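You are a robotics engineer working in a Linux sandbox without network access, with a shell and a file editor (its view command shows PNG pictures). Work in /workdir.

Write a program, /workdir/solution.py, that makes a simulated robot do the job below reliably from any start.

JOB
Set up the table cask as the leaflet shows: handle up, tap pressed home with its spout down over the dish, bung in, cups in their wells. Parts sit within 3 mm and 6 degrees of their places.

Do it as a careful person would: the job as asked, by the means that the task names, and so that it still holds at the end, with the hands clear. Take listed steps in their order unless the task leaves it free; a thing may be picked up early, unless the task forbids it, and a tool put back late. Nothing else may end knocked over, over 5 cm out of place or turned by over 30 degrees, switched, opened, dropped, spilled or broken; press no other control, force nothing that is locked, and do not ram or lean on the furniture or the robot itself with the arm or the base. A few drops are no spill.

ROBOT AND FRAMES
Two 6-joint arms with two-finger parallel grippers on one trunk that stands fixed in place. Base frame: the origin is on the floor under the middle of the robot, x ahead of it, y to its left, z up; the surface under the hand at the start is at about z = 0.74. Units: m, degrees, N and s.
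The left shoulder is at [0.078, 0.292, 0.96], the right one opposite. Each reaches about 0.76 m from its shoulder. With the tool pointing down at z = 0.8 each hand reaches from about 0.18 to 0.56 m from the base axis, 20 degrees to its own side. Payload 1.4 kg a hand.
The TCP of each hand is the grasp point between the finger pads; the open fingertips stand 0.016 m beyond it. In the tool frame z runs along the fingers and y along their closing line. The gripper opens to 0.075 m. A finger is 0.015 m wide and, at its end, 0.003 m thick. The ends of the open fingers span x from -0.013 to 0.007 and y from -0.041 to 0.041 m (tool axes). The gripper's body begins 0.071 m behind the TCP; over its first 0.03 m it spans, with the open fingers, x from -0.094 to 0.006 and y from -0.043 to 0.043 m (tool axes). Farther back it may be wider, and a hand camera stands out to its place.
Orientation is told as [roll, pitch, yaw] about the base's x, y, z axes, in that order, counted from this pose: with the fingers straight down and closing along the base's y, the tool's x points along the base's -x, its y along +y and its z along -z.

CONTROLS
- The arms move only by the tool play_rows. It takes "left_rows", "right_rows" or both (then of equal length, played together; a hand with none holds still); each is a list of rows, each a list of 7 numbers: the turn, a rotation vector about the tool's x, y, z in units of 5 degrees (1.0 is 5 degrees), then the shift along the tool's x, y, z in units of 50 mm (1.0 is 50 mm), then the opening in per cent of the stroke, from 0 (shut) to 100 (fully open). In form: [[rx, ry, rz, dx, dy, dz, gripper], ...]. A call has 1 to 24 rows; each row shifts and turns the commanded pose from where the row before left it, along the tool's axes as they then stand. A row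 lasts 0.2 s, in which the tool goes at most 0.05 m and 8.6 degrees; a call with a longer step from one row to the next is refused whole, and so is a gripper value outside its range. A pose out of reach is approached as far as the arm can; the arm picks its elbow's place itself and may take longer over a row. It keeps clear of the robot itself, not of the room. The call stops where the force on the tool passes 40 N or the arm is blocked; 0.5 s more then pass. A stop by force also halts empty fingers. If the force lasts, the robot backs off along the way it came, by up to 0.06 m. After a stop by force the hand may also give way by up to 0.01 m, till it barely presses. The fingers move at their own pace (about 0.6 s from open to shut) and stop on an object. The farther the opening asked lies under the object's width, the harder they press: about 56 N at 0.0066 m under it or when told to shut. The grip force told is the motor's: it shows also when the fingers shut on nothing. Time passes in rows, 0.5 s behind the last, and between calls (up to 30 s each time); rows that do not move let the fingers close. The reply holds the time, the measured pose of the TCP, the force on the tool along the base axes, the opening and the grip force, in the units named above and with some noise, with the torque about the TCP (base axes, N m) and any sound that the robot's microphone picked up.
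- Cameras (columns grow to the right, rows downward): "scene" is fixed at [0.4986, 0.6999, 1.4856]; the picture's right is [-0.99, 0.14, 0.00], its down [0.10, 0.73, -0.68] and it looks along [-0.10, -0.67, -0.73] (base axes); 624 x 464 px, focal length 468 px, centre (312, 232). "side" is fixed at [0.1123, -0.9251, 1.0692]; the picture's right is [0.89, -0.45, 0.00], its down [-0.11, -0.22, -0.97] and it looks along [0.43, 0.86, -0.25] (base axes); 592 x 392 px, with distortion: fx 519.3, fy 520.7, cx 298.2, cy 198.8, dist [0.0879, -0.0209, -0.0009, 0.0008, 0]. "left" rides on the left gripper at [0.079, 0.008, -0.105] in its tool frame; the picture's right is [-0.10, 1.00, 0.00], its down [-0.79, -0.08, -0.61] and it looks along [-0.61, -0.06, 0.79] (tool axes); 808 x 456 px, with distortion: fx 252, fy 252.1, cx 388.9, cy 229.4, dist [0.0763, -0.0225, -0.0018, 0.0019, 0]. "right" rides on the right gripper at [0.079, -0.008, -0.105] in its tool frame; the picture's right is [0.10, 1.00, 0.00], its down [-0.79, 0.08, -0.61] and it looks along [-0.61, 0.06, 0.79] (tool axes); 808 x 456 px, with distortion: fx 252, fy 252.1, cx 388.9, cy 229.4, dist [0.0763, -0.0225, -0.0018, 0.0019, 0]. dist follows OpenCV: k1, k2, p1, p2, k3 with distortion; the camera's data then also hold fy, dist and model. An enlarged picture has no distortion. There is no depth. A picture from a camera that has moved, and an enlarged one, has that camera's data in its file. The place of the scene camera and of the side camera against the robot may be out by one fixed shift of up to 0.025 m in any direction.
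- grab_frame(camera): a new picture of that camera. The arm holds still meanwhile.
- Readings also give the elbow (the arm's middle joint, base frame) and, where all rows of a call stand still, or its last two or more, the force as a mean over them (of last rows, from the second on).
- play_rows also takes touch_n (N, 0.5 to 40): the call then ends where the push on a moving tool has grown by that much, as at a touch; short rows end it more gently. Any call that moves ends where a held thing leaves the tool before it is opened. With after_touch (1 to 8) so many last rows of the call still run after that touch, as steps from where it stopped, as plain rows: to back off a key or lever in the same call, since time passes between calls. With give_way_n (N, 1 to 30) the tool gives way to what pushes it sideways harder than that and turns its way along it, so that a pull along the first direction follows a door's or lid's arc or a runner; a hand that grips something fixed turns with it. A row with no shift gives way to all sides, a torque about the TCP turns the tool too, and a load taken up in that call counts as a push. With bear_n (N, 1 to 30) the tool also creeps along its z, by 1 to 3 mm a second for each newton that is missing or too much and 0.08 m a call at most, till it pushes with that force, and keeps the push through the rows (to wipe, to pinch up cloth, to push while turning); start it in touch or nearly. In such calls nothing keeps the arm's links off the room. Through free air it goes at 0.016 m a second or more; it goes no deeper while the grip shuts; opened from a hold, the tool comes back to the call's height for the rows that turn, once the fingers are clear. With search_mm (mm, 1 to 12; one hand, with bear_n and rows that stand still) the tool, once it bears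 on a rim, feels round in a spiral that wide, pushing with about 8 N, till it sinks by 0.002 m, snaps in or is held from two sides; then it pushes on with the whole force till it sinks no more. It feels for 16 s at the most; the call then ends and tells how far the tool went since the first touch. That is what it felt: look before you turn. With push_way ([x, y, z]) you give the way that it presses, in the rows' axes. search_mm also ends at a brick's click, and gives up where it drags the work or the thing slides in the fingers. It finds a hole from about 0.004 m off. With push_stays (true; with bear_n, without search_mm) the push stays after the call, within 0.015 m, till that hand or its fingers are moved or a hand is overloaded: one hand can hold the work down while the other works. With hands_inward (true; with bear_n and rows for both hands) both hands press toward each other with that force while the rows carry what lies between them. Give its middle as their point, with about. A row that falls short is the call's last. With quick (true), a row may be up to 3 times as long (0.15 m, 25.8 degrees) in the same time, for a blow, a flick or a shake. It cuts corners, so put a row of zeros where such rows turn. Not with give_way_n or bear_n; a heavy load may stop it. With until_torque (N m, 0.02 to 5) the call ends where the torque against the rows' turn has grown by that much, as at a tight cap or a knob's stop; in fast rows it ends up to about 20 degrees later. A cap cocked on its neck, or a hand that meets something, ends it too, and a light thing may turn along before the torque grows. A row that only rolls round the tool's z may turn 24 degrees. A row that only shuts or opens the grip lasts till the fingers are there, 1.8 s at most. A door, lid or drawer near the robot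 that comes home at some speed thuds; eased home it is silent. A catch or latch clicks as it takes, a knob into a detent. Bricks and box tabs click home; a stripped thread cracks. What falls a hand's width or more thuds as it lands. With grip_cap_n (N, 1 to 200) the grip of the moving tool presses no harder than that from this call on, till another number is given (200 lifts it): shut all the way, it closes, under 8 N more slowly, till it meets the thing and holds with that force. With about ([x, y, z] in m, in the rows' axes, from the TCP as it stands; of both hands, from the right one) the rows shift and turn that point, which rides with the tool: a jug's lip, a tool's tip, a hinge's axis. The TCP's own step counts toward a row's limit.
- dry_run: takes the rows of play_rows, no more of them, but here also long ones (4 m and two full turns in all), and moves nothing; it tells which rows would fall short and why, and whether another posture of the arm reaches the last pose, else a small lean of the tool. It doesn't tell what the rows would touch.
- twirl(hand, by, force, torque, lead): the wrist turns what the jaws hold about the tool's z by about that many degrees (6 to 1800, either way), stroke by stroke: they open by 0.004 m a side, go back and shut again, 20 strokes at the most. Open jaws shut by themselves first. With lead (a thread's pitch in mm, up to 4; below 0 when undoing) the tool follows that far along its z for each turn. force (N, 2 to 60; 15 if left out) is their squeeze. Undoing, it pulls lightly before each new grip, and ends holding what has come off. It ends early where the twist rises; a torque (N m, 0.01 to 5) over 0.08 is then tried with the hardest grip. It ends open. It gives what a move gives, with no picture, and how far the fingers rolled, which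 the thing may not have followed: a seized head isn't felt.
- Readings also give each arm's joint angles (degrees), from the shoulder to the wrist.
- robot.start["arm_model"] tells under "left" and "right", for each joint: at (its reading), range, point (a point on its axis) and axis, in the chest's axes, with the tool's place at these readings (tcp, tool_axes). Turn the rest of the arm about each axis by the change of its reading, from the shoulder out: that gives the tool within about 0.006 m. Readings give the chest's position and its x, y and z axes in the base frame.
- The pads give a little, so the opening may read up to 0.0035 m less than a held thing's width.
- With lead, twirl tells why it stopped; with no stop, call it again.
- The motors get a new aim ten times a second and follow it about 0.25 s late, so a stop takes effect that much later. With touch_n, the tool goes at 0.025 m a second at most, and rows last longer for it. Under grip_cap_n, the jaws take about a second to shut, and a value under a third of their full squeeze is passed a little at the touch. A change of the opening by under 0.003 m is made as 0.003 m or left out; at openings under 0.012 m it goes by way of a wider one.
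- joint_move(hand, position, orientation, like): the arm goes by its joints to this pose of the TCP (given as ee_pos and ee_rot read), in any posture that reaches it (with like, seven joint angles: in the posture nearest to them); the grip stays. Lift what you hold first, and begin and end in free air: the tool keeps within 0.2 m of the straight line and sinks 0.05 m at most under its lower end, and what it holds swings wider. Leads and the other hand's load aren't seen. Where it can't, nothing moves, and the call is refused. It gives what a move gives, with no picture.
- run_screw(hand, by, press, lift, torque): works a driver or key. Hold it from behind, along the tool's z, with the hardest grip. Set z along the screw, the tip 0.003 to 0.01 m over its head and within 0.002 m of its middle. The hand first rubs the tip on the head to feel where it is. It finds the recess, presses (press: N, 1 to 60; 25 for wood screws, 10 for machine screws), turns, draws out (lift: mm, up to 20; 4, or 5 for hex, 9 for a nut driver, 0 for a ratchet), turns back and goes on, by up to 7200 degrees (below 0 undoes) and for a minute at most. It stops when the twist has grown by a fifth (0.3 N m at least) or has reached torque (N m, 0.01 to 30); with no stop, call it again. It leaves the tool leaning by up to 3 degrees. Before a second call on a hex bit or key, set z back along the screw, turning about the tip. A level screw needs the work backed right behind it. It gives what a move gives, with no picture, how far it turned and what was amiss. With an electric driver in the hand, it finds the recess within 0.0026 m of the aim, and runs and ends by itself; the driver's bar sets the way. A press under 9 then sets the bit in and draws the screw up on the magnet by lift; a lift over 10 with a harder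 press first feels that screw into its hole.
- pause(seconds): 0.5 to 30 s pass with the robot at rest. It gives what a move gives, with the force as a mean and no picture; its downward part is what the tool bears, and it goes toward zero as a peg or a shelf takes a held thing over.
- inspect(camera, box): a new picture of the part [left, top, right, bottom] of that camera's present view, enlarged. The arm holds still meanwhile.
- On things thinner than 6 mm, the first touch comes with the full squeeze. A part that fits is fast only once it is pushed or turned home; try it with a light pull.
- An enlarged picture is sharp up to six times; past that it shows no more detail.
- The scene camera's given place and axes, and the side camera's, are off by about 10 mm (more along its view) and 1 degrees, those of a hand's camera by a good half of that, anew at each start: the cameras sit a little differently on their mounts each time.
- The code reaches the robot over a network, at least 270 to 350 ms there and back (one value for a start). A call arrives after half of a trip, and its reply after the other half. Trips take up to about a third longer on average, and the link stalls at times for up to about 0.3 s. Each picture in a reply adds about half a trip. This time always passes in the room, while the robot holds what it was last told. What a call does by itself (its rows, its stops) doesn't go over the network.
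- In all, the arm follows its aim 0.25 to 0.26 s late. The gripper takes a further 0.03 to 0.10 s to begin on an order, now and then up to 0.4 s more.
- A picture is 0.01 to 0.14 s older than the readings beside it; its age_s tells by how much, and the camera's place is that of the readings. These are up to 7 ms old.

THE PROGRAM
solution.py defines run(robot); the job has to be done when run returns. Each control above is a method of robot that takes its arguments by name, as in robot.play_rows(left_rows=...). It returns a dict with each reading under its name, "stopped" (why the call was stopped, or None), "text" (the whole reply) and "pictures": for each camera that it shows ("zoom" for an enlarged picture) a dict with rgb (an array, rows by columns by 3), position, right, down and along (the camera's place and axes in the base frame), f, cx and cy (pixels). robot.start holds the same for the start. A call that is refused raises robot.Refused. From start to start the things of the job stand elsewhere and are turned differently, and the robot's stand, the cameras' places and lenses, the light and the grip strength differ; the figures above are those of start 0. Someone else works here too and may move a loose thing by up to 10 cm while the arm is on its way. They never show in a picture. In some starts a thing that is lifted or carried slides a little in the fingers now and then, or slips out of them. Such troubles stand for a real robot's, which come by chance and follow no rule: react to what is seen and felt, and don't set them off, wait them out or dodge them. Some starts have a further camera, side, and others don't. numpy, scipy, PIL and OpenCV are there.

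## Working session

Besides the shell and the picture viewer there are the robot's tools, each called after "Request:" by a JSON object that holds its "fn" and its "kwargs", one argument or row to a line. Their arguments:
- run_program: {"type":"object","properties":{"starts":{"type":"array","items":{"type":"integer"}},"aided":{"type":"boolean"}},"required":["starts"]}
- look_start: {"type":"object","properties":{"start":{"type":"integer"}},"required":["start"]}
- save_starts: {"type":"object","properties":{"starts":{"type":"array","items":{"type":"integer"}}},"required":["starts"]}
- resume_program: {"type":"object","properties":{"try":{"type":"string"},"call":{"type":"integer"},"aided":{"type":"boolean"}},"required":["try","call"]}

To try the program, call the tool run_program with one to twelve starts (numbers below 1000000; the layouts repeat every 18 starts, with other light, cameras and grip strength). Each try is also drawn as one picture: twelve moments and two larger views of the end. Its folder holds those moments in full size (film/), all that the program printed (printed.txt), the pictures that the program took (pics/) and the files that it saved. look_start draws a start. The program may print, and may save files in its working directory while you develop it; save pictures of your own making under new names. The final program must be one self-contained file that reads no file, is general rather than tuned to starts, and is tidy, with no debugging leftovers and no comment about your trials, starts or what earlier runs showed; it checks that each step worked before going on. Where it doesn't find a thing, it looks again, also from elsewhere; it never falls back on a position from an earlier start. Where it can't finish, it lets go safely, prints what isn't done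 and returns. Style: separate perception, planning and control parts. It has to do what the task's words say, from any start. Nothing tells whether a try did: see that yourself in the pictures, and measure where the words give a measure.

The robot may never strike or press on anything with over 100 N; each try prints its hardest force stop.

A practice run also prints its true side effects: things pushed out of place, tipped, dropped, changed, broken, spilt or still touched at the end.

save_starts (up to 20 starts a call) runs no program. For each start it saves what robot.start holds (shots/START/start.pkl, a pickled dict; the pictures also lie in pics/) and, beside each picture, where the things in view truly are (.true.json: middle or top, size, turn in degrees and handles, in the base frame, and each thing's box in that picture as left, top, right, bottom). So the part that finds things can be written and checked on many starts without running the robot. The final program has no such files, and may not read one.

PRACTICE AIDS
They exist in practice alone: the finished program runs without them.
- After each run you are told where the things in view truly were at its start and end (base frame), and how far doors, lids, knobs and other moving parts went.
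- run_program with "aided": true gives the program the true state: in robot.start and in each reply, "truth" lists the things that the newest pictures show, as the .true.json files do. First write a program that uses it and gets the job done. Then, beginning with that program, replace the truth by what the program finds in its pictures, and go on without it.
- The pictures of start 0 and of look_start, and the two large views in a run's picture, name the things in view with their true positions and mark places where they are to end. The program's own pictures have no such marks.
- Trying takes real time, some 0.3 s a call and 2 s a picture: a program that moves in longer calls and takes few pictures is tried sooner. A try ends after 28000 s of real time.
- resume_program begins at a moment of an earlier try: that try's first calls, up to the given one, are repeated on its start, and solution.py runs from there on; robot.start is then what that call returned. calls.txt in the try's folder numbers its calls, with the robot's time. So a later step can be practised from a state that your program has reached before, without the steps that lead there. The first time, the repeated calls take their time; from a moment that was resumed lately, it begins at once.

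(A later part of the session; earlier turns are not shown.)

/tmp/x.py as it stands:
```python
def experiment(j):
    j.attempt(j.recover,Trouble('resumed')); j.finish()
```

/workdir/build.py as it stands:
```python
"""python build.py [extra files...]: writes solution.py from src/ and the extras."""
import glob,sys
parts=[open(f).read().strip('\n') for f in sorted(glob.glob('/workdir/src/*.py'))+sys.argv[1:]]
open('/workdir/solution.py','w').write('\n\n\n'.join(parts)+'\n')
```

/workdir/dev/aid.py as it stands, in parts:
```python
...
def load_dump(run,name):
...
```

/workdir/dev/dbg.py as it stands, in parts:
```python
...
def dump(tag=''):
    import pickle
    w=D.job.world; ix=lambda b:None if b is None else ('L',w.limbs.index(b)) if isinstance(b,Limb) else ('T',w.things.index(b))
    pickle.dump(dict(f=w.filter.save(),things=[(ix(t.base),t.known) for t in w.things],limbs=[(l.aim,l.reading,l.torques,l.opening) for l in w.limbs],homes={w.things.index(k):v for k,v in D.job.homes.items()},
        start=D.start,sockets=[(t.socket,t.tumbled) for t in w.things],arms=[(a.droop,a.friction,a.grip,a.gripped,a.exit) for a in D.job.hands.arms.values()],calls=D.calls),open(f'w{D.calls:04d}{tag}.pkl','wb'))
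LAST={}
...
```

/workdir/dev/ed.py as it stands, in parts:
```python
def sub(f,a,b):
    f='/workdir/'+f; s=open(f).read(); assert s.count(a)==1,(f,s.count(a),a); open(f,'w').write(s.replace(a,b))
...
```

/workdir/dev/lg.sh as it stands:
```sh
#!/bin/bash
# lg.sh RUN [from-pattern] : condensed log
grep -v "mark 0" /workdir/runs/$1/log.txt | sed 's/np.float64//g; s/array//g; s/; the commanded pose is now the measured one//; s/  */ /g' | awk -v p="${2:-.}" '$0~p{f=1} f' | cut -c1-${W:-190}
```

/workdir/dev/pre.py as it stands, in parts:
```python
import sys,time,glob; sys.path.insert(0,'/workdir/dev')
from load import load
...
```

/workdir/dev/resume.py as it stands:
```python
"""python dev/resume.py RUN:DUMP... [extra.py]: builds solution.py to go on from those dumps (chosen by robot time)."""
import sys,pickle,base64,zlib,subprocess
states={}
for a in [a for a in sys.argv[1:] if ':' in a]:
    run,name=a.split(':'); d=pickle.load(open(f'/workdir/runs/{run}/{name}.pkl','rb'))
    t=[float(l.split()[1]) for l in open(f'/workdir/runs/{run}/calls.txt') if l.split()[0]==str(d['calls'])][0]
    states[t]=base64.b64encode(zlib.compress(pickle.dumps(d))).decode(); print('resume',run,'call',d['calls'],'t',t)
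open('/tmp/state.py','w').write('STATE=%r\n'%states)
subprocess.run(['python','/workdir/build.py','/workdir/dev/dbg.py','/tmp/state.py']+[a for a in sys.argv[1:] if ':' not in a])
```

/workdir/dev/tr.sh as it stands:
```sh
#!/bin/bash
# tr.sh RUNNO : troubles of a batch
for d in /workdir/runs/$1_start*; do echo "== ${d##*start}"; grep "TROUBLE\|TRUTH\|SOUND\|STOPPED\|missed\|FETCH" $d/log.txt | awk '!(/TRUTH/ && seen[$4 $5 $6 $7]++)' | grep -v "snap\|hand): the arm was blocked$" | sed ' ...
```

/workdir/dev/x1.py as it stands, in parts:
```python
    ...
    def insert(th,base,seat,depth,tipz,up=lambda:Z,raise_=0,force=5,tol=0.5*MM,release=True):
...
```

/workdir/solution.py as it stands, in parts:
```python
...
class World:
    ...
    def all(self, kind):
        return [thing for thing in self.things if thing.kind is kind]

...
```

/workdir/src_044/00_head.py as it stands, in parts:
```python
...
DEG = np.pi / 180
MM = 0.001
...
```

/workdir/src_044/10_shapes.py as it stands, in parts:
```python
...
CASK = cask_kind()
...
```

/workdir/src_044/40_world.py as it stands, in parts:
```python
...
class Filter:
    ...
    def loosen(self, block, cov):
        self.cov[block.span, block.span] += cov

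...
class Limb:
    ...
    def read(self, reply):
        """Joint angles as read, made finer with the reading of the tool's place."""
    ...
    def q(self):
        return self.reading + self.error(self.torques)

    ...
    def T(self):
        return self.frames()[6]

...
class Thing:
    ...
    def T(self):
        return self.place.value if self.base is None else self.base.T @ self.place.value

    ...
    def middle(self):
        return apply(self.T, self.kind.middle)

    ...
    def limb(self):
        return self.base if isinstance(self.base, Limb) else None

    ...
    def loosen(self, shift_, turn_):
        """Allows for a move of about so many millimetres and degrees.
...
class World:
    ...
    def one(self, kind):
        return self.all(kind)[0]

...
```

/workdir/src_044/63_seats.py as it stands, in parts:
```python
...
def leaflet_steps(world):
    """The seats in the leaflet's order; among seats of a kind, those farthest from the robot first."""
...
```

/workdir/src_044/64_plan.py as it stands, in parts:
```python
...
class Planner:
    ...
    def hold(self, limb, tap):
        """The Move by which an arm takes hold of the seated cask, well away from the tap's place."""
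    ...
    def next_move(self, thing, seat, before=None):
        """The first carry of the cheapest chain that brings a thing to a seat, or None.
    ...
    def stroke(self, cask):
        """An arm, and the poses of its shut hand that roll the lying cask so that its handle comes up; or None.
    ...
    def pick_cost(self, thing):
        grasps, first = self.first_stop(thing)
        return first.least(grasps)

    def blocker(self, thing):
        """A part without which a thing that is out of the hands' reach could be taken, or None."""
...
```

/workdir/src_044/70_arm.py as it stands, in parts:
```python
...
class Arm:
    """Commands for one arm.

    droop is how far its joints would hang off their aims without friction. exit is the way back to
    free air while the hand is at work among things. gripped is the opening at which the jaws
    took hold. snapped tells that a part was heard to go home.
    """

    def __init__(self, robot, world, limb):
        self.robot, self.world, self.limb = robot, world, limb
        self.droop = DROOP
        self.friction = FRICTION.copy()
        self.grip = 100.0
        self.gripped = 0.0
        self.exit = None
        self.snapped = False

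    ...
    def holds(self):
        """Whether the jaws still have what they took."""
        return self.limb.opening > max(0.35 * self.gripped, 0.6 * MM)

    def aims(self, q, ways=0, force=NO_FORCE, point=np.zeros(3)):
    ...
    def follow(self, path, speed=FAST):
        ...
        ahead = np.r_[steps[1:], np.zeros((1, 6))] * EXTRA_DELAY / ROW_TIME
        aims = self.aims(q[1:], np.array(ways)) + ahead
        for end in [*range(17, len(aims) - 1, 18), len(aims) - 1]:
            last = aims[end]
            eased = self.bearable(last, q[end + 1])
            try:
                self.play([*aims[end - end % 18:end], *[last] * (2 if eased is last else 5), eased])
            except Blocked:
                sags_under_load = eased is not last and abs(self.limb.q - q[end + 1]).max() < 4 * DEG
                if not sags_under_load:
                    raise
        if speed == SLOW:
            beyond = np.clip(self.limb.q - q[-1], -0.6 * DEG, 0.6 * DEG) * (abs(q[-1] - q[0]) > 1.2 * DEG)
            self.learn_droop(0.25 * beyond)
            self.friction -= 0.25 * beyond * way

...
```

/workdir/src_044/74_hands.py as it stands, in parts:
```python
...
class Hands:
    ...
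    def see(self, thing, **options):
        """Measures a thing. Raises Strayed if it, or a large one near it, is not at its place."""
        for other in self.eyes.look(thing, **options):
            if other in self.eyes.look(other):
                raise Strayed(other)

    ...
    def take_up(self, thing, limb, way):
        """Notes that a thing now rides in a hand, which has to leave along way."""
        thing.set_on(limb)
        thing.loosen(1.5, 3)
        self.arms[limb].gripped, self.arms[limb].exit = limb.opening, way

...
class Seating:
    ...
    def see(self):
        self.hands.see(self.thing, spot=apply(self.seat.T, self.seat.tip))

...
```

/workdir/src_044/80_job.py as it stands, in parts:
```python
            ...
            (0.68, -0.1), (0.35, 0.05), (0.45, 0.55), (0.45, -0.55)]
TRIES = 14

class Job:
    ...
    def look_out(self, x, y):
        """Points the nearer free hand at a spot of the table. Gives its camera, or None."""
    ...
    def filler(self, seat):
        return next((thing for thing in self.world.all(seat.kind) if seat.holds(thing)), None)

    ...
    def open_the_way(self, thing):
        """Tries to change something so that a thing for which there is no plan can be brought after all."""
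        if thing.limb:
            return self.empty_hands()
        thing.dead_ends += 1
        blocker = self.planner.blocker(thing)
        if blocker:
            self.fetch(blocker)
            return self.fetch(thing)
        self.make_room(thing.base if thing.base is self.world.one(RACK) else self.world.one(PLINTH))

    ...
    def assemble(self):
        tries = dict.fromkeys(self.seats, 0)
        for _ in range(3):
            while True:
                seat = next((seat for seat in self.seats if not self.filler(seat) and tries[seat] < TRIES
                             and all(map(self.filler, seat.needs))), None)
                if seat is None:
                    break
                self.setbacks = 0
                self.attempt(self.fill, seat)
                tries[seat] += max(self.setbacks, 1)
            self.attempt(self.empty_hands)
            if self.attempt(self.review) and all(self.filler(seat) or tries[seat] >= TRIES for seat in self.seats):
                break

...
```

```bash
cd /workdir; dev/tr.sh 044 | cut -c1-150
```

```text
== 106
== 107
 302 629 STOPPED play_rows row 7 (right hand): the held thing left the tool
 303 630 TROUBLE stopped in row 7 (right hand): the held thing left the tool @ ['go', 'follow', 'play']
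 322 650 TRUTH table cask [ 0.342 -0.138 0.787] off [-1. 12. 11.]
 343 688 TRUTH table cask [ 0.324 -0.215 0.808] off [-3. 4. 23.]
== 108
== 109
 91 171 FETCH bung [0.657 0.099 0.754]
== 110
 91 181 TROUBLE the saddle has moved @ ['bring', 'pick', 'grasp']
== 111
== 112
 98 171 FETCH tap [0.655 0.114 0.748]
 351 758 missed? soft 24.8 want 18.0 opening 24.8 [10.2 -3.8 21.3 7.6 1.8 -0.3]
 351 758 TROUBLE the tap is not where it was @ ['bring', 'pick', 'grasp']
== 113
 125 260 TRUTH cask saddle [ 0.248 -0.013 0.746] off [-45. 10. -36.]
 130 260 TROUBLE the saddle is not where it was @ ['bring', 'put_down', 'see']
 395 872 TROUBLE the cask has slid in the fingers @ ['bring', 'put_down', 'check_grip']
 404 877 TRUTH table cask [ 0.382 -0.369 0.852] off [ 2. -0. 36.]
 409 897 TRUTH table cask [ 0.38 -0.283 0.805] off [ -0. 86. -13.]
 411 897 TROUBLE no way to bring the cask @ ['attempt', 'fill', 'bring']
 411 897 TROUBLE no way to bring the cask @ ['attempt', 'fill', 'bring']
 411 897 TROUBLE no way to bring the cask @ ['attempt', 'fill', 'bring']
 411 897 TROUBLE no way to bring the cask @ ['attempt', 'fill', 'bring']
 424 950 missed? soft None want 43.0 opening 59.4 [ 4.1 -0.2 -53.1 0.4 0.6 0.1]
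 424 950 TROUBLE the cask is not where it was @ ['pick', 'grasp', 'see']
 573 1304 TROUBLE the cup has slid in the fingers @ ['run', 'enter', 'check_grip']
== 114
 131 262 TROUBLE the saddle has moved @ ['bring', 'pick', 'grasp']
 282 584 TRUTH table cask [0.313 0.318 0.816] off [16. 58. 0.]
 287 584 missed? soft None want 15.6 opening 31.4 [ 47. 5. -76.2 -0.8 -1.2 -4.7]
 287 584 TROUBLE the cask is not where it was @ ['grasp', 'draw_near', 'see']
 326 652 TRUTH table cask [0.309 0.331 0.854] off [16. -5. -3.]
 330 662 TRUTH table cask [0.562 0.148 0.903] off [ 3. -1. -0.]
== 115
 245 483 TROUBLE the dish has slid in the fingers @ ['run', 'approach', 'check_grip']
 297 594 TROUBLE stopped in row 9 (right hand): the arm was blocked @ ['put_down', 'follow', 'play']
 315 637 TROUBLE stopped in row 14 (right hand): the arm was blocked @ ['go', 'follow', 'play']
 352 711 TRUTH table cask [0.391 0.398 0.816] off [ 79. -28. -1.]
 357 711 missed? soft None want 15.6 opening 32.0 [ 33.1 20.3 -86.1 0.4 -5.8 -6.3]
 357 711 TROUBLE the cask is not where it was @ ['grasp', 'draw_near', 'see']
== 116
 329 660 TROUBLE the tap is not where it was @ ['bring', 'pick', 'see']
 603 1239 STOPPED play_rows row 13 (right hand): the held thing left the tool
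 604 1240 TROUBLE stopped in row 13 (right hand): the held thing left the tool @ ['glide', 'follow', 'play']
 620 1242 TRUTH tasting cup [ 0.468 -0.432 0.759] off [ 73. -57. -4.]
 621 1242 TRUTH tasting cup [ 0.398 -0.375 0.763] off [3. 0. 0.]
== 117
 280 586 TRUTH table cask [ 0.299 -0.269 0.851] off [ 8. -13. -5.]
 285 597 TRUTH table cask [0.524 0.053 0.907] off [ 1. -2. 1.]
 595 1320 STOPPED play_rows row 10 (right hand): the held thing left the tool
 596 1321 TROUBLE stopped in row 10 (right hand): the held thing left the tool @ ['glide', 'follow', 'play']
```

```bash
cd /workdir; cat > /tmp/e.py <<'E'
import sys; sys.path.insert(0,'/workdir/dev')
from ed import *
sub('src/70_arm.py','''    free air while the hand is at work among things. gripped is the opening at which the jaws
    took hold. snapped tells that a part was heard to go home.
''','''    free air while the hand is at work among things. snapped tells that a part was heard to go home.
''')
sub('src/70_arm.py','''        self.gripped = 0.0
''','')
sub('src/70_arm.py','''        """Whether the jaws still have what they took."""
        return self.limb.opening > max(0.35 * self.gripped, 0.6 * MM)
''','''        """Whether the shut jaws still have something, if only by a thin part of it."""
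        return self.limb.opening > 1 * MM
''')
sub('src/70_arm.py','''                sags_under_load = eased is not last and abs(self.limb.q - q[end + 1]).max() < 4 * DEG
                if not sags_under_load:
                    raise
''','''                only_sags = (self.limb.held is self.world.one(CASK)
                             and abs(self.limb.q - q[end + 1]).max() < 5 * DEG)
                if not only_sags:
                    raise
''')
sub('src/74_hands.py','self.arms[limb].gripped, self.arms[limb].exit = limb.opening, way','self.arms[limb].exit = way')
sub('src/80_job.py','''        thing.dead_ends += 1
''','''        if self.look_out(*thing.middle[:2]):
            thing.loosen(3, 6)
            self.hands.see(thing)
        thing.dead_ends += 1
''')
sub('dev/dbg.py','a.grip,a.gripped,a.exit) for','a.grip,0,a.exit) for')
E
python /tmp/e.py; cat > /tmp/a.py <<'E'
exec(open('/workdir/dev/pre.py').read())
for n in ('w0411','w0438'):
    w,d=load_dump('044_start113',n); P=Planner(w); seats=leaflet_steps(w); k=w.one(CASK)
    print(n,k.middle,k.T[2,:3],k.tumbled,P.pick_cost(k),P.stroke(k) is not None,P.blocker(k))
    m=P.next_move(k,seats[3]); print(m and (m.limb.name,len(m.via),m.cost))
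E
OMP_NUM_THREADS=1 python /tmp/a.py; sed -n 226,312p src/40_world.py | grep -n "def loosen" -A14
```

```text
w0411 [ 0.375 -0.371  0.813] [ 0.294 -0.879 -0.375] True inf False None
None
w0438 [ 0.379 -0.283  0.805] [ 0.709  0.705 -0.   ] True 2.3360181458705527 False None
('left', 0, np.float64(4.735085635943266))
64:    def loosen(self, shift_, turn_):
65-        """Allows for a move of about so many millimetres and degrees.
66-
67-        On the table it is a level one, a large one in a hand keeps between the jaws, and in a
68-        socket it keeps within the play.
69-        """
70-        if self.socket and shift_ >= 1:
71-            return self.filter.reset(self.place, *self.socket)
72-        shifts, turns = ((1, 1, 0.05), (0.05, 0.05, 1)) if self.base is None else (1, 1)
73-        if self.limb and shift_ > 4:
74-            shifts, turns = (1, 0.2, 1), (0.4, 1.5, 0.4)
75-        self.filter.loosen(self.place, self.own_cov(self.place.value, np.multiply(shift_, shifts),
76-                                                    np.multiply(turn_, turns)))
77-
78-    def set_on(self, base):
```

```bash
cd /workdir; cat > /tmp/e.py <<'E'
import sys; sys.path.insert(0,'/workdir/dev')
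from ed import *
sub('src/80_job.py','TRIES = 14','TRIES_BY_ROUND = (16, 24, 28)')
sub('src/80_job.py','''        for _ in range(3):
            while True:
                seat = next((seat for seat in self.seats if not self.filler(seat) and tries[seat] < TRIES
''','''        for limit in TRIES_BY_ROUND:
            while True:
                seat = next((seat for seat in self.seats if not self.filler(seat) and tries[seat] < limit
''')
sub('src/80_job.py','all(self.filler(seat) or tries[seat] >= TRIES for seat in self.seats):','all(map(self.filler, self.seats)):')
E
python /tmp/e.py; grep -n "TRIES" src/*.py dev/dbg.py; python dev/resume.py 044_start113:w0395t /tmp/x.py; python -c "
ns={}
exec(open('solution.py').read(),ns); print('loads', list(ns['STATE']))"
```

```text
src/80_job.py:9:TRIES_BY_ROUND = (16, 24, 28)
src/80_job.py:260:        for limit in TRIES_BY_ROUND:
resume 044_start113 call 395 t 874.0
loads [874.0]
```

Request:
{"fn": "resume_program", "kwargs": {
  "try": "044_start113",
  "call": 395,
  "aided": true
}}

```text
start 113: the program ran to its end; ended at 2134 s after 556 calls; force stops 0; side effects: none; picture: runs/045_start113/film.png
truly, at the start (base frame, m): cask plinth middle [0.524, -0.149, 0.752], turned -95.0 degrees; cask saddle middle [0.559, 0.093, 0.789], turned -79.0 degrees; cask saddle middle [0.618, 0.104, 0.789], turned -79.0 degrees; table cask middle [0.599, -0.372, 0.816], turned -79.0 degrees; wooden bung middle [0.546, 0.274, 0.754], turned -76.0 degrees; drip dish middle [0.414, 0.23, 0.751], turned -144.0 degrees; tasting cup middle [0.253, -0.24, 0.763], turned 108.0 degrees; tasting cup middle [0.723, -0.444, 0.763], turned 83.0 degrees; tasting cup middle [0.356, -0.174, 0.763], turned -158.0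 degrees; tasting cup middle [0.366, -0.564, 0.763], turned -83.0 degrees; brass tap middle [0.33, 0.136, 0.749], turned 64.0 degrees; tap block middle [0.45, 0.08, 0.75], turned -90.0 degrees; saddle rack middle [0.588, 0.098, 0.748], turned -79.0 degrees
truly, at the end (base frame, m): cask plinth middle [0.524, -0.14, 0.752], turned -104.0 degrees; cask saddle middle [0.6, -0.159, 0.796], turned -104.0 degrees; cask saddle middle [0.517, -0.139, 0.796], turned -104.0 degrees; table cask middle [0.554, -0.148, 0.883], turned -104.0 degrees; wooden bung middle [0.596, -0.159, 0.93], turned -174.0 degrees; drip dish middle [0.453, -0.121, 0.764], turned 173.0 degrees; tasting cup middle [0.51, -0.035, 0.776], turned 148.0 degrees; tasting cup middle [0.548, -0.248, 0.776], turned 115.0 degrees; tasting cup middle [0.598, -0.058, 0.776], turned -153.0 degrees; tasting cup middle [0.46, -0.225, 0.776], turned -38.0 degrees; brass tap middle [0.466, -0.126, 0.842], turned -104.0 degrees
truly, parts that move: sixth red game bead slides from 0 (shut) to 228 (open) mm: 0 at the start, 0 to 0 on the way, 0 at the end; sixth cream game bead slides from 0 (shut) to 228 (open) mm: 0 at the start, 0 to 0 on the way, 0 at the end; fifth red game bead slides from 0 (shut) to 228 (open) mm: 0 at the start, 0 to 0 on the way, 0 at the end; fifth cream game bead slides from 0 (shut) to 228 (open) mm: 0 at the start, 0 to 0 on the way, 0 at the end
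615 tap True at 22 N drift 3
The cask is set up.
951 errors sad 0.9/0.7 sad 0.3/0.3 dis 0.4/0.2 cas 1.8/0.6 tap 0.2/0.3 bun 0.2/0.4 cup 0.3/0.1 cup 0.5/0.9 cup 0.4/0.6 cup 0.3/0.5 troubles 2 t 2134 real 2229
```

```bash
cd /workdir; W=150 dev/lg.sh 045_start113 | grep -v settle | head -16; cp -r src src_045; python build.py; python dev/tidy.py; md5sum solution.py; tail -4 solution.py
```

```text
 395 0 TROUBLE resumed @ []
 399 876 FILL cask [ 0.625 -0.167 0.864]
 399 876 plan None 48s
 410 932 TRUTH table cask [ 0.545 -0.428 0.81 ] off [-21. -6. -7.]
 412 932 track cask main 0 ['scene', 'side', 'right'] [ 0. 0. -0. 0. 0. 0.]
 415 932 track cask main 0 ['scene', 'side', 'right'] [0. 0. 0. 0. 0. 0.]
 415 932 TROUBLE the cask is not where it was @ ['empty_hands', 'put_down', 'see']
 421 932 TRUTH table cask [ 0.545 -0.428 0.81 ] off [ 0. -0. 2.]
 422 932 identify scene cask [ 0.544 -0.429] -> ('cask', ([ 0.545, -0.428, 0.81 ]), -76, ([0.2, 1. , 0. ]))
 428 960 find_handle [-0.2 0.1 0.1 -0. -0. -0. ]
 428 960 FILL cask [ 0.625 -0.167 0.864]
 428 960 plan ('right', '', (3.5), 16, ([ 0., 82., 87.]), ([ 0. , -0.6, -0.8])) 1s
 447 999 picked None 15.5 [ 0.4 -0.5 0.4 -0.6 0.2 0.8]
 447 999 plan ('right', '', (1.8), 18, ([ 0., 81., 87.]), ([-0. , -0.6, -0.8])) 1s
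 460 1035 line_up J2 4 rocks 0.66 seen 1.53
 465 1048 line_up J2 2 rocks 0.27 seen 0.17
once: ['__array_ufunc__', '__getitem__', '__len__', '__matmul__']
3599 return print('Not done: the plinth is nowhere to be seen.')
3612 print('Not in place: ' + ', '.join(undone) if undone else 'The cask is set up.')
3617 lines
d131d05841eb8a075cc21ff102461bda  solution.py


def run(robot):
    Job(robot).run()
```

```bash
cd /workdir && md5sum solution.py && wc -l solution.py && python dev/tidy.py && ls && ls runs 2>/dev/null | tail -5
```

```text
d131d05841eb8a075cc21ff102461bda  solution.py
3616 solution.py
once: ['__array_ufunc__', '__getitem__', '__len__', '__matmul__']
3599 return print('Not done: the plinth is nowhere to be seen.')
3612 print('Not in place: ' + ', '.join(undone) if undone else 'The cask is set up.')
3617 lines
build.py
dev
mont.py
pics
runs
shots
solution.py
src
src_029
src_033
src_034
src_035
src_041
src_044
src_045
start0
044_start114
044_start115
044_start116
044_start117
045_start113
```

Request:
{"fn": "run_program", "kwargs": {
  "starts": [118,119,120,121,122,123,124,125,126,127,128,129],
  "aided": false
}}

```text
start 118: the program ran to its end; ended at 1726 s after 784 calls; force stops 0; side effects: none; picture: runs/046_start118/film.png
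truly, at the start (base frame, m): cask plinth middle [0.528, 0.112, 0.752], turned -175.0 degrees; cask saddle middle [0.535, 0.316, 0.789], turned -83.0 degrees; cask saddle middle [0.594, 0.323, 0.789], turned -83.0 degrees; table cask middle [0.535, -0.13, 0.816], turned -83.0 degrees; wooden bung middle [0.656, 0.334, 0.754], turned -107.0 degrees; drip dish middle [0.338, 0.429, 0.751], turned -129.0 degrees; tasting cup middle [0.366, -0.213, 0.763], turned -81.0 degrees; tasting cup middle [0.331, -0.112, 0.763], turned 93.0 degrees; tasting cup middle [0.327, 0.158, 0.763], turned 165.0 degrees; tasting cup middle [0.513, -0.297, 0.763], turned 107.0 degrees; brass tap middle [0.497, 0.472, 0.749], turned -124.0 degrees; tap block middle [0.45, 0.33, 0.75], turned -90.0 degrees; saddle rack middle [0.564, 0.319, 0.748], turned -83.0 degrees
truly, at the end (base frame, m): cask plinth middle [0.495, 0.108, 0.752], turned 166.0 degrees; cask saddle middle [0.475, 0.032, 0.796], turned -14.0 degrees; cask saddle middle [0.497, 0.115, 0.796], turned -14.0 degrees; table cask middle [0.488, 0.079, 0.883], turned 165.0 degrees; wooden bung middle [0.476, 0.037, 0.93], turned 161.0 degrees; drip dish middle [0.512, 0.179, 0.764], turned -94.0 degrees; tasting cup middle [0.387, 0.083, 0.776], turned -124.0 degrees; tasting cup middle [0.6, 0.123, 0.776], turned 96.0 degrees; tasting cup middle [0.578, 0.035, 0.776], turned -166.0 degrees; tasting cup middle [0.409, 0.171, 0.776], turned 150.0 degrees; brass tap middle [0.511, 0.167, 0.843], turned 165.0 degrees
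The cask is set up.

start 119: the program ran to its end; ended at 2803 s after 1268 calls; force stops 0; side effects: none; picture: runs/046_start119/film.png
truly, at the start (base frame, m): cask plinth middle [0.451, 0.183, 0.752], turned -180.0 degrees; cask saddle middle [0.534, 0.401, 0.789], turned -85.0 degrees; cask saddle middle [0.593, 0.406, 0.789], turned -85.0 degrees; table cask middle [0.577, -0.051, 0.816], turned -94.0 degrees; wooden bung middle [0.354, 0.506, 0.754], turned -81.0 degrees; drip dish middle [0.571, 0.549, 0.751], turned -71.0 degrees; tasting cup middle [0.54, -0.195, 0.763], turned 50.0 degrees; tasting cup middle [0.437, -0.083, 0.763], turned 89.0 degrees; tasting cup middle [0.42, -0.182, 0.763], turned 22.0 degrees; tasting cup middle [0.318, -0.098, 0.763], turned 92.0 degrees; brass tap middle [0.313, 0.437, 0.749], turned 139.0 degrees; tap block middle [0.45, 0.38, 0.75], turned -90.0 degrees
truly, at the end (base frame, m): cask plinth middle [0.455, 0.184, 0.752], turned 169.0 degrees; cask saddle middle [0.456, 0.191, 0.796], turned 169.0 degrees; cask saddle middle [0.441, 0.107, 0.796], turned 169.0 degrees; table cask middle [0.45, 0.154, 0.883], turned 170.0 degrees; wooden bung middle [0.441, 0.111, 0.93], turned -157.0 degrees; drip dish middle [0.47, 0.255, 0.764], turned -101.0 degrees; tasting cup middle [0.56, 0.205, 0.776], turned 25.0 degrees; tasting cup middle [0.542, 0.117, 0.776], turned 142.0 degrees; tasting cup middle [0.349, 0.153, 0.776], turned 90.0 degrees; tasting cup middle [0.366, 0.242, 0.776], turned 141.0 degrees; brass tap middle [0.466, 0.243, 0.842], turned 170.0 degrees
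The cask is set up.

start 120: the program ran to its end; ended at 1507 s after 722 calls; force stops 0; side effects: none; picture: runs/046_start120/film.png
truly, at the start (base frame, m): cask plinth middle [0.517, 0.091, 0.752], turned -97.0 degrees; cask saddle middle [0.551, 0.355, 0.789], turned -112.0 degrees; cask saddle middle [0.607, 0.333, 0.789], turned -112.0 degrees; table cask middle [0.459, -0.173, 0.816], turned 6.0 degrees; wooden bung middle [0.284, 0.245, 0.754], turned 22.0 degrees; drip dish middle [0.615, 0.504, 0.751], turned -64.0 degrees; tasting cup middle [0.345, -0.115, 0.763], turned -47.0 degrees; tasting cup middle [0.357, -0.241, 0.763], turned -95.0 degrees; tasting cup middle [0.628, -0.283, 0.763], turned 40.0 degrees; tasting cup middle [0.508, -0.32, 0.763], turned -77.0 degrees; brass tap middle [0.452, 0.467, 0.749], turned -112.0 degrees; tap block middle [0.45, 0.33, 0.75], turned -90.0 degrees; saddle rack middle [0.579, 0.344, 0.748], turned -112.0 degrees
truly, at the end (base frame, m): cask plinth middle [0.505, 0.085, 0.752], turned -87.0 degrees; cask saddle middle [0.583, 0.089, 0.796], turned 93.0 degrees; cask saddle middle [0.498, 0.084, 0.796], turned 93.0 degrees; table cask middle [0.535, 0.087, 0.883], turned -87.0 degrees; wooden bung middle [0.579, 0.089, 0.93], turned 88.0 degrees; drip dish middle [0.433, 0.08, 0.764], turned -111.0 degrees; tasting cup middle [0.549, 0.187, 0.776], turned -29.0 degrees; tasting cup middle [0.459, 0.181, 0.776], turned -82.0 degrees; tasting cup middle [0.56, -0.01, 0.776], turned 79.0 degrees; tasting cup middle [0.47, -0.015, 0.776], turned -33.0 degrees; brass tap middle [0.445, 0.081, 0.843], turned -87.0 degrees
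truly, parts that move: sixth red game bead slides from 0 (shut) to 228 (open) mm: 0 at the start, 0 to 0 on the way, 0 at the end; sixth cream game bead slides from 0 (shut) to 228 (open) mm: 0 at the start, 0 to 0 on the way, 0 at the end; fifth red game bead slides from 0 (shut) to 228 (open) mm: 0 at the start, 0 to 0 on the way, 0 at the end; fifth cream game bead slides from 0 (shut) to 228 (open) mm: 0 at the start, 0 to 0 on the way, 0 at the end; fourth red game bead slides from 0 (shut) to 228 (open) mm: 0 at the start, 0 to 0 on the way, 0 at the end
The cask is set up.

start 121: the program ran to its end; ended at 2095 s after 969 calls; force stops 0; side effects: none; picture: runs/046_start121/film.png
truly, at the start (base frame, m): cask plinth middle [0.503, 0.014, 0.752], turned -94.0 degrees; cask saddle middle [0.545, 0.23, 0.789], turned -90.0 degrees; cask saddle middle [0.605, 0.23, 0.789], turned -90.0 degrees; table cask middle [0.486, -0.217, 0.816], turned 95.0 degrees; wooden bung middle [0.301, 0.183, 0.754], turned -6.0 degrees; drip dish middle [0.532, 0.389, 0.751], turned -158.0 degrees; tasting cup middle [0.358, -0.349, 0.763], turned -92.0 degrees; tasting cup middle [0.452, -0.359, 0.763], turned 91.0 degrees; tasting cup middle [0.517, -0.383, 0.763], turned 2.0 degrees; tasting cup middle [0.312, -0.133, 0.763], turned -166.0 degrees; brass tap middle [0.302, -0.005, 0.749], turned -85.0 degrees; tap block middle [0.45, 0.23, 0.75], turned -90.0 degrees; saddle rack middle [0.575, 0.23, 0.748], turned -90.0 degrees
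truly, at the end (base frame, m): cask plinth middle [0.491, 0.009, 0.752], turned -103.0 degrees; cask saddle middle [0.566, -0.009, 0.796], turned 77.0 degrees; cask saddle middle [0.484, 0.011, 0.796], turned -103.0 degrees; table cask middle [0.519, 0.002, 0.883], turned -103.0 degrees; wooden bung middle [0.562, -0.008, 0.93], turned -84.0 degrees; drip dish middle [0.419, 0.025, 0.764], turned 152.0 degrees; tasting cup middle [0.474, 0.114, 0.776], turned -41.0 degrees; tasting cup middle [0.516, -0.098, 0.776], turned 116.0 degrees; tasting cup middle [0.428, -0.078, 0.776], turned 47.0 degrees; tasting cup middle [0.561, 0.094, 0.776], turned -145.0 degrees; brass tap middle [0.43, 0.023, 0.843], turned -103.0 degrees
The cask is set up.

start 122: the program ran to its end; ended at 3838 s after 1445 calls; force stops 0; side effects: none; picture: runs/046_start122/film.png
truly, at the start (base frame, m): cask plinth middle [0.541, 0.08, 0.752], turned -1.0 degrees; cask saddle middle [0.529, 0.318, 0.789], turned -96.0 degrees; cask saddle middle [0.589, 0.312, 0.789], turned -96.0 degrees; table cask middle [0.598, -0.143, 0.816], turned 92.0 degrees; wooden bung middle [0.341, -0.05, 0.754], turned -31.0 degrees; drip dish middle [0.327, 0.216, 0.751], turned -77.0 degrees; tasting cup middle [0.511, -0.274, 0.763], turned -146.0 degrees; tasting cup middle [0.605, -0.376, 0.763], turned 151.0 degrees; tasting cup middle [0.287, -0.251, 0.763], turned 136.0 degrees; tasting cup middle [0.354, -0.109, 0.763], turned 88.0 degrees; brass tap middle [0.288, 0.1, 0.749], turned 176.0 degrees; tap block middle [0.45, 0.28, 0.75], turned -90.0 degrees; saddle rack middle [0.559, 0.315, 0.748], turned -96.0 degrees
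truly, at the end (base frame, m): cask plinth middle [0.507, 0.075, 0.752], turned 12.0 degrees; cask saddle middle [0.49, 0.151, 0.796], turned 12.0 degrees; cask saddle middle [0.508, 0.068, 0.796], turned 12.0 degrees; table cask middle [0.5, 0.106, 0.883], turned 12.0 degrees; wooden bung middle [0.491, 0.148, 0.931], turned -5.0 degrees; drip dish middle [0.523, 0.003, 0.764], turned -143.0 degrees; tasting cup middle [0.611, 0.056, 0.776], turned -18.0 degrees; tasting cup middle [0.419, 0.015, 0.776], turned 152.0 degrees; tasting cup middle [0.4, 0.104, 0.776], turned -177.0 degrees; tasting cup middle [0.592, 0.145, 0.776], turned 60.0 degrees; brass tap middle [0.519, 0.017, 0.842], turned 12.0 degrees
truly, parts that move: sixth red game bead slides from 0 (shut) to 228 (open) mm: 0 at the start, 0 to 0 on the way, 0 at the end; fifth cream game bead slides from 0 (shut) to 228 (open) mm: 0 at the start, 0 to 0 on the way, 0 at the end; fifth red game bead slides from 0 (shut) to 228 (open) mm: 0 at the start, 0 to 0 on the way, 0 at the end; fourth cream game bead slides from 0 (shut) to 228 (open) mm: 0 at the start, 0 to 0 on the way, 0 at the end
The cask is set up.

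start 123: the program ran to its end; ended at 1747 s after 794 calls; force stops 0; side effects: none; picture: runs/046_start123/film.png
truly, at the start (base frame, m): cask plinth middle [0.424, -0.024, 0.752], turned 179.0 degrees; cask saddle middle [0.527, 0.167, 0.789], turned -88.0 degrees; cask saddle middle [0.587, 0.169, 0.789], turned -88.0 degrees; table cask middle [0.594, -0.286, 0.816], turned -137.0 degrees; wooden bung middle [0.523, 0.392, 0.754], turned 88.0 degrees; drip dish middle [0.496, 0.325, 0.751], turned 76.0 degrees; tasting cup middle [0.439, -0.217, 0.763], turned -120.0 degrees; tasting cup middle [0.622, 0.01, 0.763], turned -162.0 degrees; tasting cup middle [0.439, -0.411, 0.763], turned 11.0 degrees; tasting cup middle [0.579, -0.428, 0.763], turned 151.0 degrees; brass tap middle [0.368, 0.19, 0.749], turned 44.0 degrees; tap block middle [0.45, 0.18, 0.75], turned -90.0 degrees
truly, at the end (base frame, m): cask plinth middle [0.424, -0.024, 0.752], turned 179.0 degrees; cask saddle middle [0.424, -0.016, 0.796], turned -1.0 degrees; cask saddle middle [0.424, -0.101, 0.796], turned -1.0 degrees; table cask middle [0.424, -0.052, 0.883], turned 180.0 degrees; wooden bung middle [0.424, -0.096, 0.93], turned 4.0 degrees; drip dish middle [0.424, 0.049, 0.764], turned 25.0 degrees; tasting cup middle [0.521, -0.075, 0.776], turned -108.0 degrees; tasting cup middle [0.522, 0.016, 0.776], turned 157.0 degrees; tasting cup middle [0.327, 0.017, 0.776], turned 68.0 degrees; tasting cup middle [0.326, -0.072, 0.776], turned -148.0 degrees; brass tap middle [0.424, 0.039, 0.844], turned 180.0 degrees
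truly, parts that move: fifth red game bead slides from 0 (shut) to 228 (open) mm: 0 at the start, 0 to 0 on the way, 0 at the end; fifth cream game bead slides from 0 (shut) to 228 (open) mm: 0 at the start, 0 to 0 on the way, 0 at the end; fourth red game bead slides from 0 (shut) to 228 (open) mm: 0 at the start, 0 to 0 on the way, 0 at the end; fourth cream game bead slides from 0 (shut) to 228 (open) mm: 0 at the start, 0 to 0 on the way, 0 at the end
The cask is set up.

start 124: the program ran to its end; ended at 1687 s after 721 calls; force stops 0; side effects: none; picture: runs/046_start124/film.png
truly, at the start (base frame, m): cask plinth middle [0.451, 0.114, 0.752], turned -94.0 degrees; cask saddle middle [0.58, 0.358, 0.789], turned -97.0 degrees; cask saddle middle [0.64, 0.35, 0.789], turned -97.0 degrees; table cask middle [0.614, -0.116, 0.816], turned -106.0 degrees; wooden bung middle [0.399, 0.423, 0.754], turned 104.0 degrees; drip dish middle [0.577, 0.495, 0.751], turned -78.0 degrees; tasting cup middle [0.567, -0.302, 0.763], turned -164.0 degrees; tasting cup middle [0.316, -0.094, 0.763], turned 142.0 degrees; tasting cup middle [0.415, -0.077, 0.763], turned -15.0 degrees; tasting cup middle [0.441, -0.254, 0.763], turned -29.0 degrees; brass tap middle [0.443, 0.535, 0.749], turned 98.0 degrees; tap block middle [0.45, 0.33, 0.75], turned -90.0 degrees
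truly, at the end (base frame, m): cask plinth middle [0.451, 0.114, 0.752], turned -94.0 degrees; cask saddle middle [0.529, 0.108, 0.796], turned 86.0 degrees; cask saddle middle [0.444, 0.114, 0.796], turned 86.0 degrees; table cask middle [0.481, 0.112, 0.883], turned -94.0 degrees; wooden bung middle [0.524, 0.109, 0.93], turned 70.0 degrees; drip dish middle [0.378, 0.12, 0.764], turned -130.0 degrees; tasting cup middle [0.404, 0.02, 0.776], turned -144.0 degrees; tasting cup middle [0.493, 0.012, 0.776], turned 100.0 degrees; tasting cup middle [0.508, 0.208, 0.776], turned -24.0 degrees; tasting cup middle [0.419, 0.214, 0.776], turned -32.0 degrees; brass tap middle [0.39, 0.118, 0.843], turned -94.0 degrees
The cask is set up.

start 125: the program ran to its end; ended at 1581 s after 714 calls; force stops 0; side effects: none; picture: runs/046_start125/film.png
truly, at the start (base frame, m): cask plinth middle [0.477, 0.048, 0.752], turned -7.0 degrees; cask saddle middle [0.541, 0.27, 0.789], turned -95.0 degrees; cask saddle middle [0.6, 0.265, 0.789], turned -95.0 degrees; table cask middle [0.59, -0.159, 0.816], turned -90.0 degrees; wooden bung middle [0.364, 0.386, 0.754], turned 30.0 degrees; drip dish middle [0.5, 0.39, 0.751], turned -6.0 degrees; tasting cup middle [0.471, -0.173, 0.763], turned 122.0 degrees; tasting cup middle [0.479, -0.372, 0.763], turned -163.0 degrees; tasting cup middle [0.478, -0.25, 0.763], turned 104.0 degrees; tasting cup middle [0.24, -0.126, 0.763], turned -100.0 degrees; brass tap middle [0.593, 0.453, 0.749], turned -150.0 degrees; tap block middle [0.45, 0.28, 0.75], turned -90.0 degrees
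truly, at the end (base frame, m): cask plinth middle [0.441, 0.044, 0.752], turned 12.0 degrees; cask saddle middle [0.425, 0.12, 0.796], turned -168.0 degrees; cask saddle middle [0.443, 0.037, 0.796], turned -168.0 degrees; table cask middle [0.435, 0.073, 0.883], turned 13.0 degrees; wooden bung middle [0.426, 0.116, 0.93], turned -19.0 degrees; drip dish middle [0.457, -0.026, 0.764], turned -54.0 degrees; tasting cup middle [0.526, 0.115, 0.776], turned 44.0 degrees; tasting cup middle [0.354, -0.016, 0.776], turned -97.0 degrees; tasting cup middle [0.545, 0.026, 0.776], turned -145.0 degrees; tasting cup middle [0.335, 0.072, 0.776], turned -159.0 degrees; brass tap middle [0.455, -0.015, 0.843], turned 13.0 degrees
The cask is set up.

start 126: the program ran to its end; ended at 2260 s after 918 calls; force stops 0; side effects: none; picture: runs/046_start126/film.png
truly, at the start (base frame, m): cask plinth middle [0.5, -0.04, 0.752], turned -90.0 degrees; cask saddle middle [0.578, 0.169, 0.789], turned -83.0 degrees; cask saddle middle [0.637, 0.176, 0.789], turned -83.0 degrees; table cask middle [0.612, -0.276, 0.816], turned -94.0 degrees; wooden bung middle [0.541, 0.124, 0.754], turned -147.0 degrees; drip dish middle [0.556, 0.39, 0.751], turned -104.0 degrees; tasting cup middle [0.327, 0.01, 0.763], turned -10.0 degrees; tasting cup middle [0.373, -0.283, 0.763], turned -23.0 degrees; tasting cup middle [0.472, -0.268, 0.763], turned 157.0 degrees; tasting cup middle [0.532, -0.481, 0.763], turned 13.0 degrees; brass tap middle [0.333, 0.154, 0.749], turned 134.0 degrees; tap block middle [0.474, 0.193, 0.75], turned -105.0 degrees
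truly, at the end (base frame, m): cask plinth middle [0.501, -0.033, 0.752], turned -106.0 degrees; cask saddle middle [0.575, -0.055, 0.796], turned 74.0 degrees; cask saddle middle [0.494, -0.031, 0.796], turned -106.0 degrees; table cask middle [0.528, -0.041, 0.883], turned -107.0 degrees; wooden bung middle [0.571, -0.054, 0.93], turned -38.0 degrees; drip dish middle [0.431, -0.013, 0.764], turned -156.0 degrees; tasting cup middle [0.576, 0.047, 0.776], turned 25.0 degrees; tasting cup middle [0.489, 0.072, 0.776], turned 5.0 degrees; tasting cup middle [0.52, -0.142, 0.776], turned -168.0 degrees; tasting cup middle [0.435, -0.116, 0.776], turned 65.0 degrees; brass tap middle [0.442, -0.015, 0.843], turned -107.0 degrees
truly, parts that move: sixth cream game bead slides from 0 (shut) to 228 (open) mm: 0 at the start, 0 to 0 on the way, 0 at the end; sixth red game bead slides from 0 (shut) to 228 (open) mm: 0 at the start, 0 to 0 on the way, 0 at the end
The cask is set up.

start 127: the program ran to its end; ended at 1665 s after 709 calls; force stops 0; side effects: none; picture: runs/046_start127/film.png
truly, at the start (base frame, m): cask plinth middle [0.506, 0.059, 0.752], turned -88.0 degrees; cask saddle middle [0.555, 0.277, 0.789], turned -93.0 degrees; cask saddle middle [0.615, 0.274, 0.789], turned -93.0 degrees; table cask middle [0.371, -0.192, 0.816], turned -93.0 degrees; wooden bung middle [0.657, 0.1, 0.754], turned 144.0 degrees; drip dish middle [0.718, 0.419, 0.751], turned 99.0 degrees; tasting cup middle [0.492, -0.292, 0.763], turned -71.0 degrees; tasting cup middle [0.584, -0.369, 0.763], turned -28.0 degrees; tasting cup middle [0.528, -0.212, 0.763], turned 127.0 degrees; tasting cup middle [0.627, -0.152, 0.763], turned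 -132.0 degrees; brass tap middle [0.323, 0.215, 0.749], turned -69.0 degrees; tap block middle [0.45, 0.28, 0.75], turned -90.0 degrees; saddle rack middle [0.585, 0.276, 0.748], turned -93.0 degrees
truly, at the end (base frame, m): cask plinth middle [0.506, 0.059, 0.752], turned -88.0 degrees; cask saddle middle [0.583, 0.062, 0.796], turned 92.0 degrees; cask saddle middle [0.498, 0.059, 0.796], turned 92.0 degrees; table cask middle [0.535, 0.06, 0.883], turned -88.0 degrees; wooden bung middle [0.579, 0.061, 0.93], turned 155.0 degrees; drip dish middle [0.433, 0.056, 0.764], turned 63.0 degrees; tasting cup middle [0.468, -0.041, 0.776], turned -39.0 degrees; tasting cup middle [0.462, 0.156, 0.776], turned -17.0 degrees; tasting cup middle [0.552, 0.158, 0.776], turned 132.0 degrees; tasting cup middle [0.559, -0.038, 0.776], turned -104.0 degrees; brass tap middle [0.445, 0.057, 0.843], turned -88.0 degrees
truly, parts that move: sixth cream game bead slides from 0 (shut) to 228 (open) mm: 0 at the start, 0 to 0 on the way, 0 at the end; sixth red game bead slides from 0 (shut) to 228 (open) mm: 0 at the start, 0 to 0 on the way, 0 at the end; fifth cream game bead slides from 0 (shut) to 228 (open) mm: 0 at the start, 0 to 0 on the way, 0 at the end; fourth cream game bead slides from 0 (shut) to 228 (open) mm: 0 at the start, 0 to 0 on the way, 0 at the end
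The cask is set up.

start 128: the program ran to its end; ended at 3450 s after 1636 calls; force stops 0; side effects: none; picture: runs/046_start128/film.png
truly, at the start (base frame, m): cask plinth middle [0.475, -0.004, 0.752], turned -89.0 degrees; cask saddle middle [0.613, 0.218, 0.789], turned -91.0 degrees; cask saddle middle [0.672, 0.216, 0.789], turned -91.0 degrees; table cask middle [0.576, -0.275, 0.816], turned 95.0 degrees; wooden bung middle [0.53, 0.199, 0.754], turned -88.0 degrees; drip dish middle [0.591, 0.381, 0.751], turned -110.0 degrees; tasting cup middle [0.31, -0.344, 0.763], turned 157.0 degrees; tasting cup middle [0.569, -0.394, 0.763], turned -133.0 degrees; tasting cup middle [0.396, -0.329, 0.763], turned -109.0 degrees; tasting cup middle [0.414, -0.24, 0.763], turned -106.0 degrees; brass tap middle [0.483, 0.415, 0.749], turned 22.0 degrees; tap block middle [0.45, 0.23, 0.75], turned -90.0 degrees; saddle rack middle [0.643, 0.217, 0.748], turned -91.0 degrees
truly, at the end (base frame, m): cask plinth middle [0.475, -0.004, 0.752], turned -89.0 degrees; cask saddle middle [0.553, -0.003, 0.796], turned -89.0 degrees; cask saddle middle [0.468, -0.004, 0.796], turned -89.0 degrees; table cask middle [0.505, -0.004, 0.883], turned -89.0 degrees; wooden bung middle [0.548, -0.003, 0.93], turned -94.0 degrees; drip dish middle [0.402, -0.004, 0.764], turned -150.0 degrees; tasting cup middle [0.437, -0.103, 0.776], turned 115.0 degrees; tasting cup middle [0.434, 0.093, 0.776], turned -111.0 degrees; tasting cup middle [0.525, 0.095, 0.776], turned -75.0 degrees; tasting cup middle [0.526, -0.101, 0.776], turned -16.0 degrees; brass tap middle [0.414, -0.005, 0.843], turned -89.0 degrees
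The cask is set up.

start 129: the program ran to its end; ended at 2364 s after 1001 calls; force stops 0; side effects: none; picture: runs/046_start129/film.png
truly, at the start (base frame, m): cask plinth middle [0.556, -0.056, 0.752], turned -87.0 degrees; cask saddle middle [0.528, 0.23, 0.789], turned -83.0 degrees; cask saddle middle [0.588, 0.238, 0.789], turned -83.0 degrees; table cask middle [0.513, -0.279, 0.816], turned -89.0 degrees; wooden bung middle [0.403, 0.31, 0.754], turned -130.0 degrees; drip dish middle [0.308, 0.125, 0.751], turned -149.0 degrees; tasting cup middle [0.306, -0.052, 0.763], turned -44.0 degrees; tasting cup middle [0.391, -0.094, 0.763], turned 152.0 degrees; tasting cup middle [0.619, -0.455, 0.763], turned -151.0 degrees; tasting cup middle [0.342, -0.36, 0.763], turned -163.0 degrees; brass tap middle [0.464, 0.417, 0.749], turned 33.0 degrees; tap block middle [0.45, 0.18, 0.75], turned -90.0 degrees
truly, at the end (base frame, m): cask plinth middle [0.546, -0.057, 0.752], turned -97.0 degrees; cask saddle middle [0.623, -0.067, 0.796], turned 83.0 degrees; cask saddle middle [0.539, -0.056, 0.796], turned -97.0 degrees; table cask middle [0.575, -0.06, 0.883], turned -98.0 degrees; wooden bung middle [0.619, -0.067, 0.93], turned -89.0 degrees; drip dish middle [0.473, -0.048, 0.764], turned -165.0 degrees; tasting cup middle [0.607, 0.034, 0.776], turned -19.0 degrees; tasting cup middle [0.582, -0.161, 0.776], turned 163.0 degrees; tasting cup middle [0.518, 0.046, 0.776], turned -142.0 degrees; tasting cup middle [0.493, -0.149, 0.776], turned -175.0 degrees; brass tap middle [0.485, -0.048, 0.843], turned -98.0 degrees
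truly, parts that move: fifth cream game bead slides from 0 (shut) to 228 (open) mm: 0 at the start, 0 to 0 on the way, 0 at the end; sixth red game bead slides from 0 (shut) to 228 (open) mm: 0 at the start, 0 to 0 on the way, 0 at the end; fifth red game bead slides from 0 (shut) to 228 (open) mm: 0 at the start, 0 to 0 on the way, 0 at the end
The cask is set up.
```

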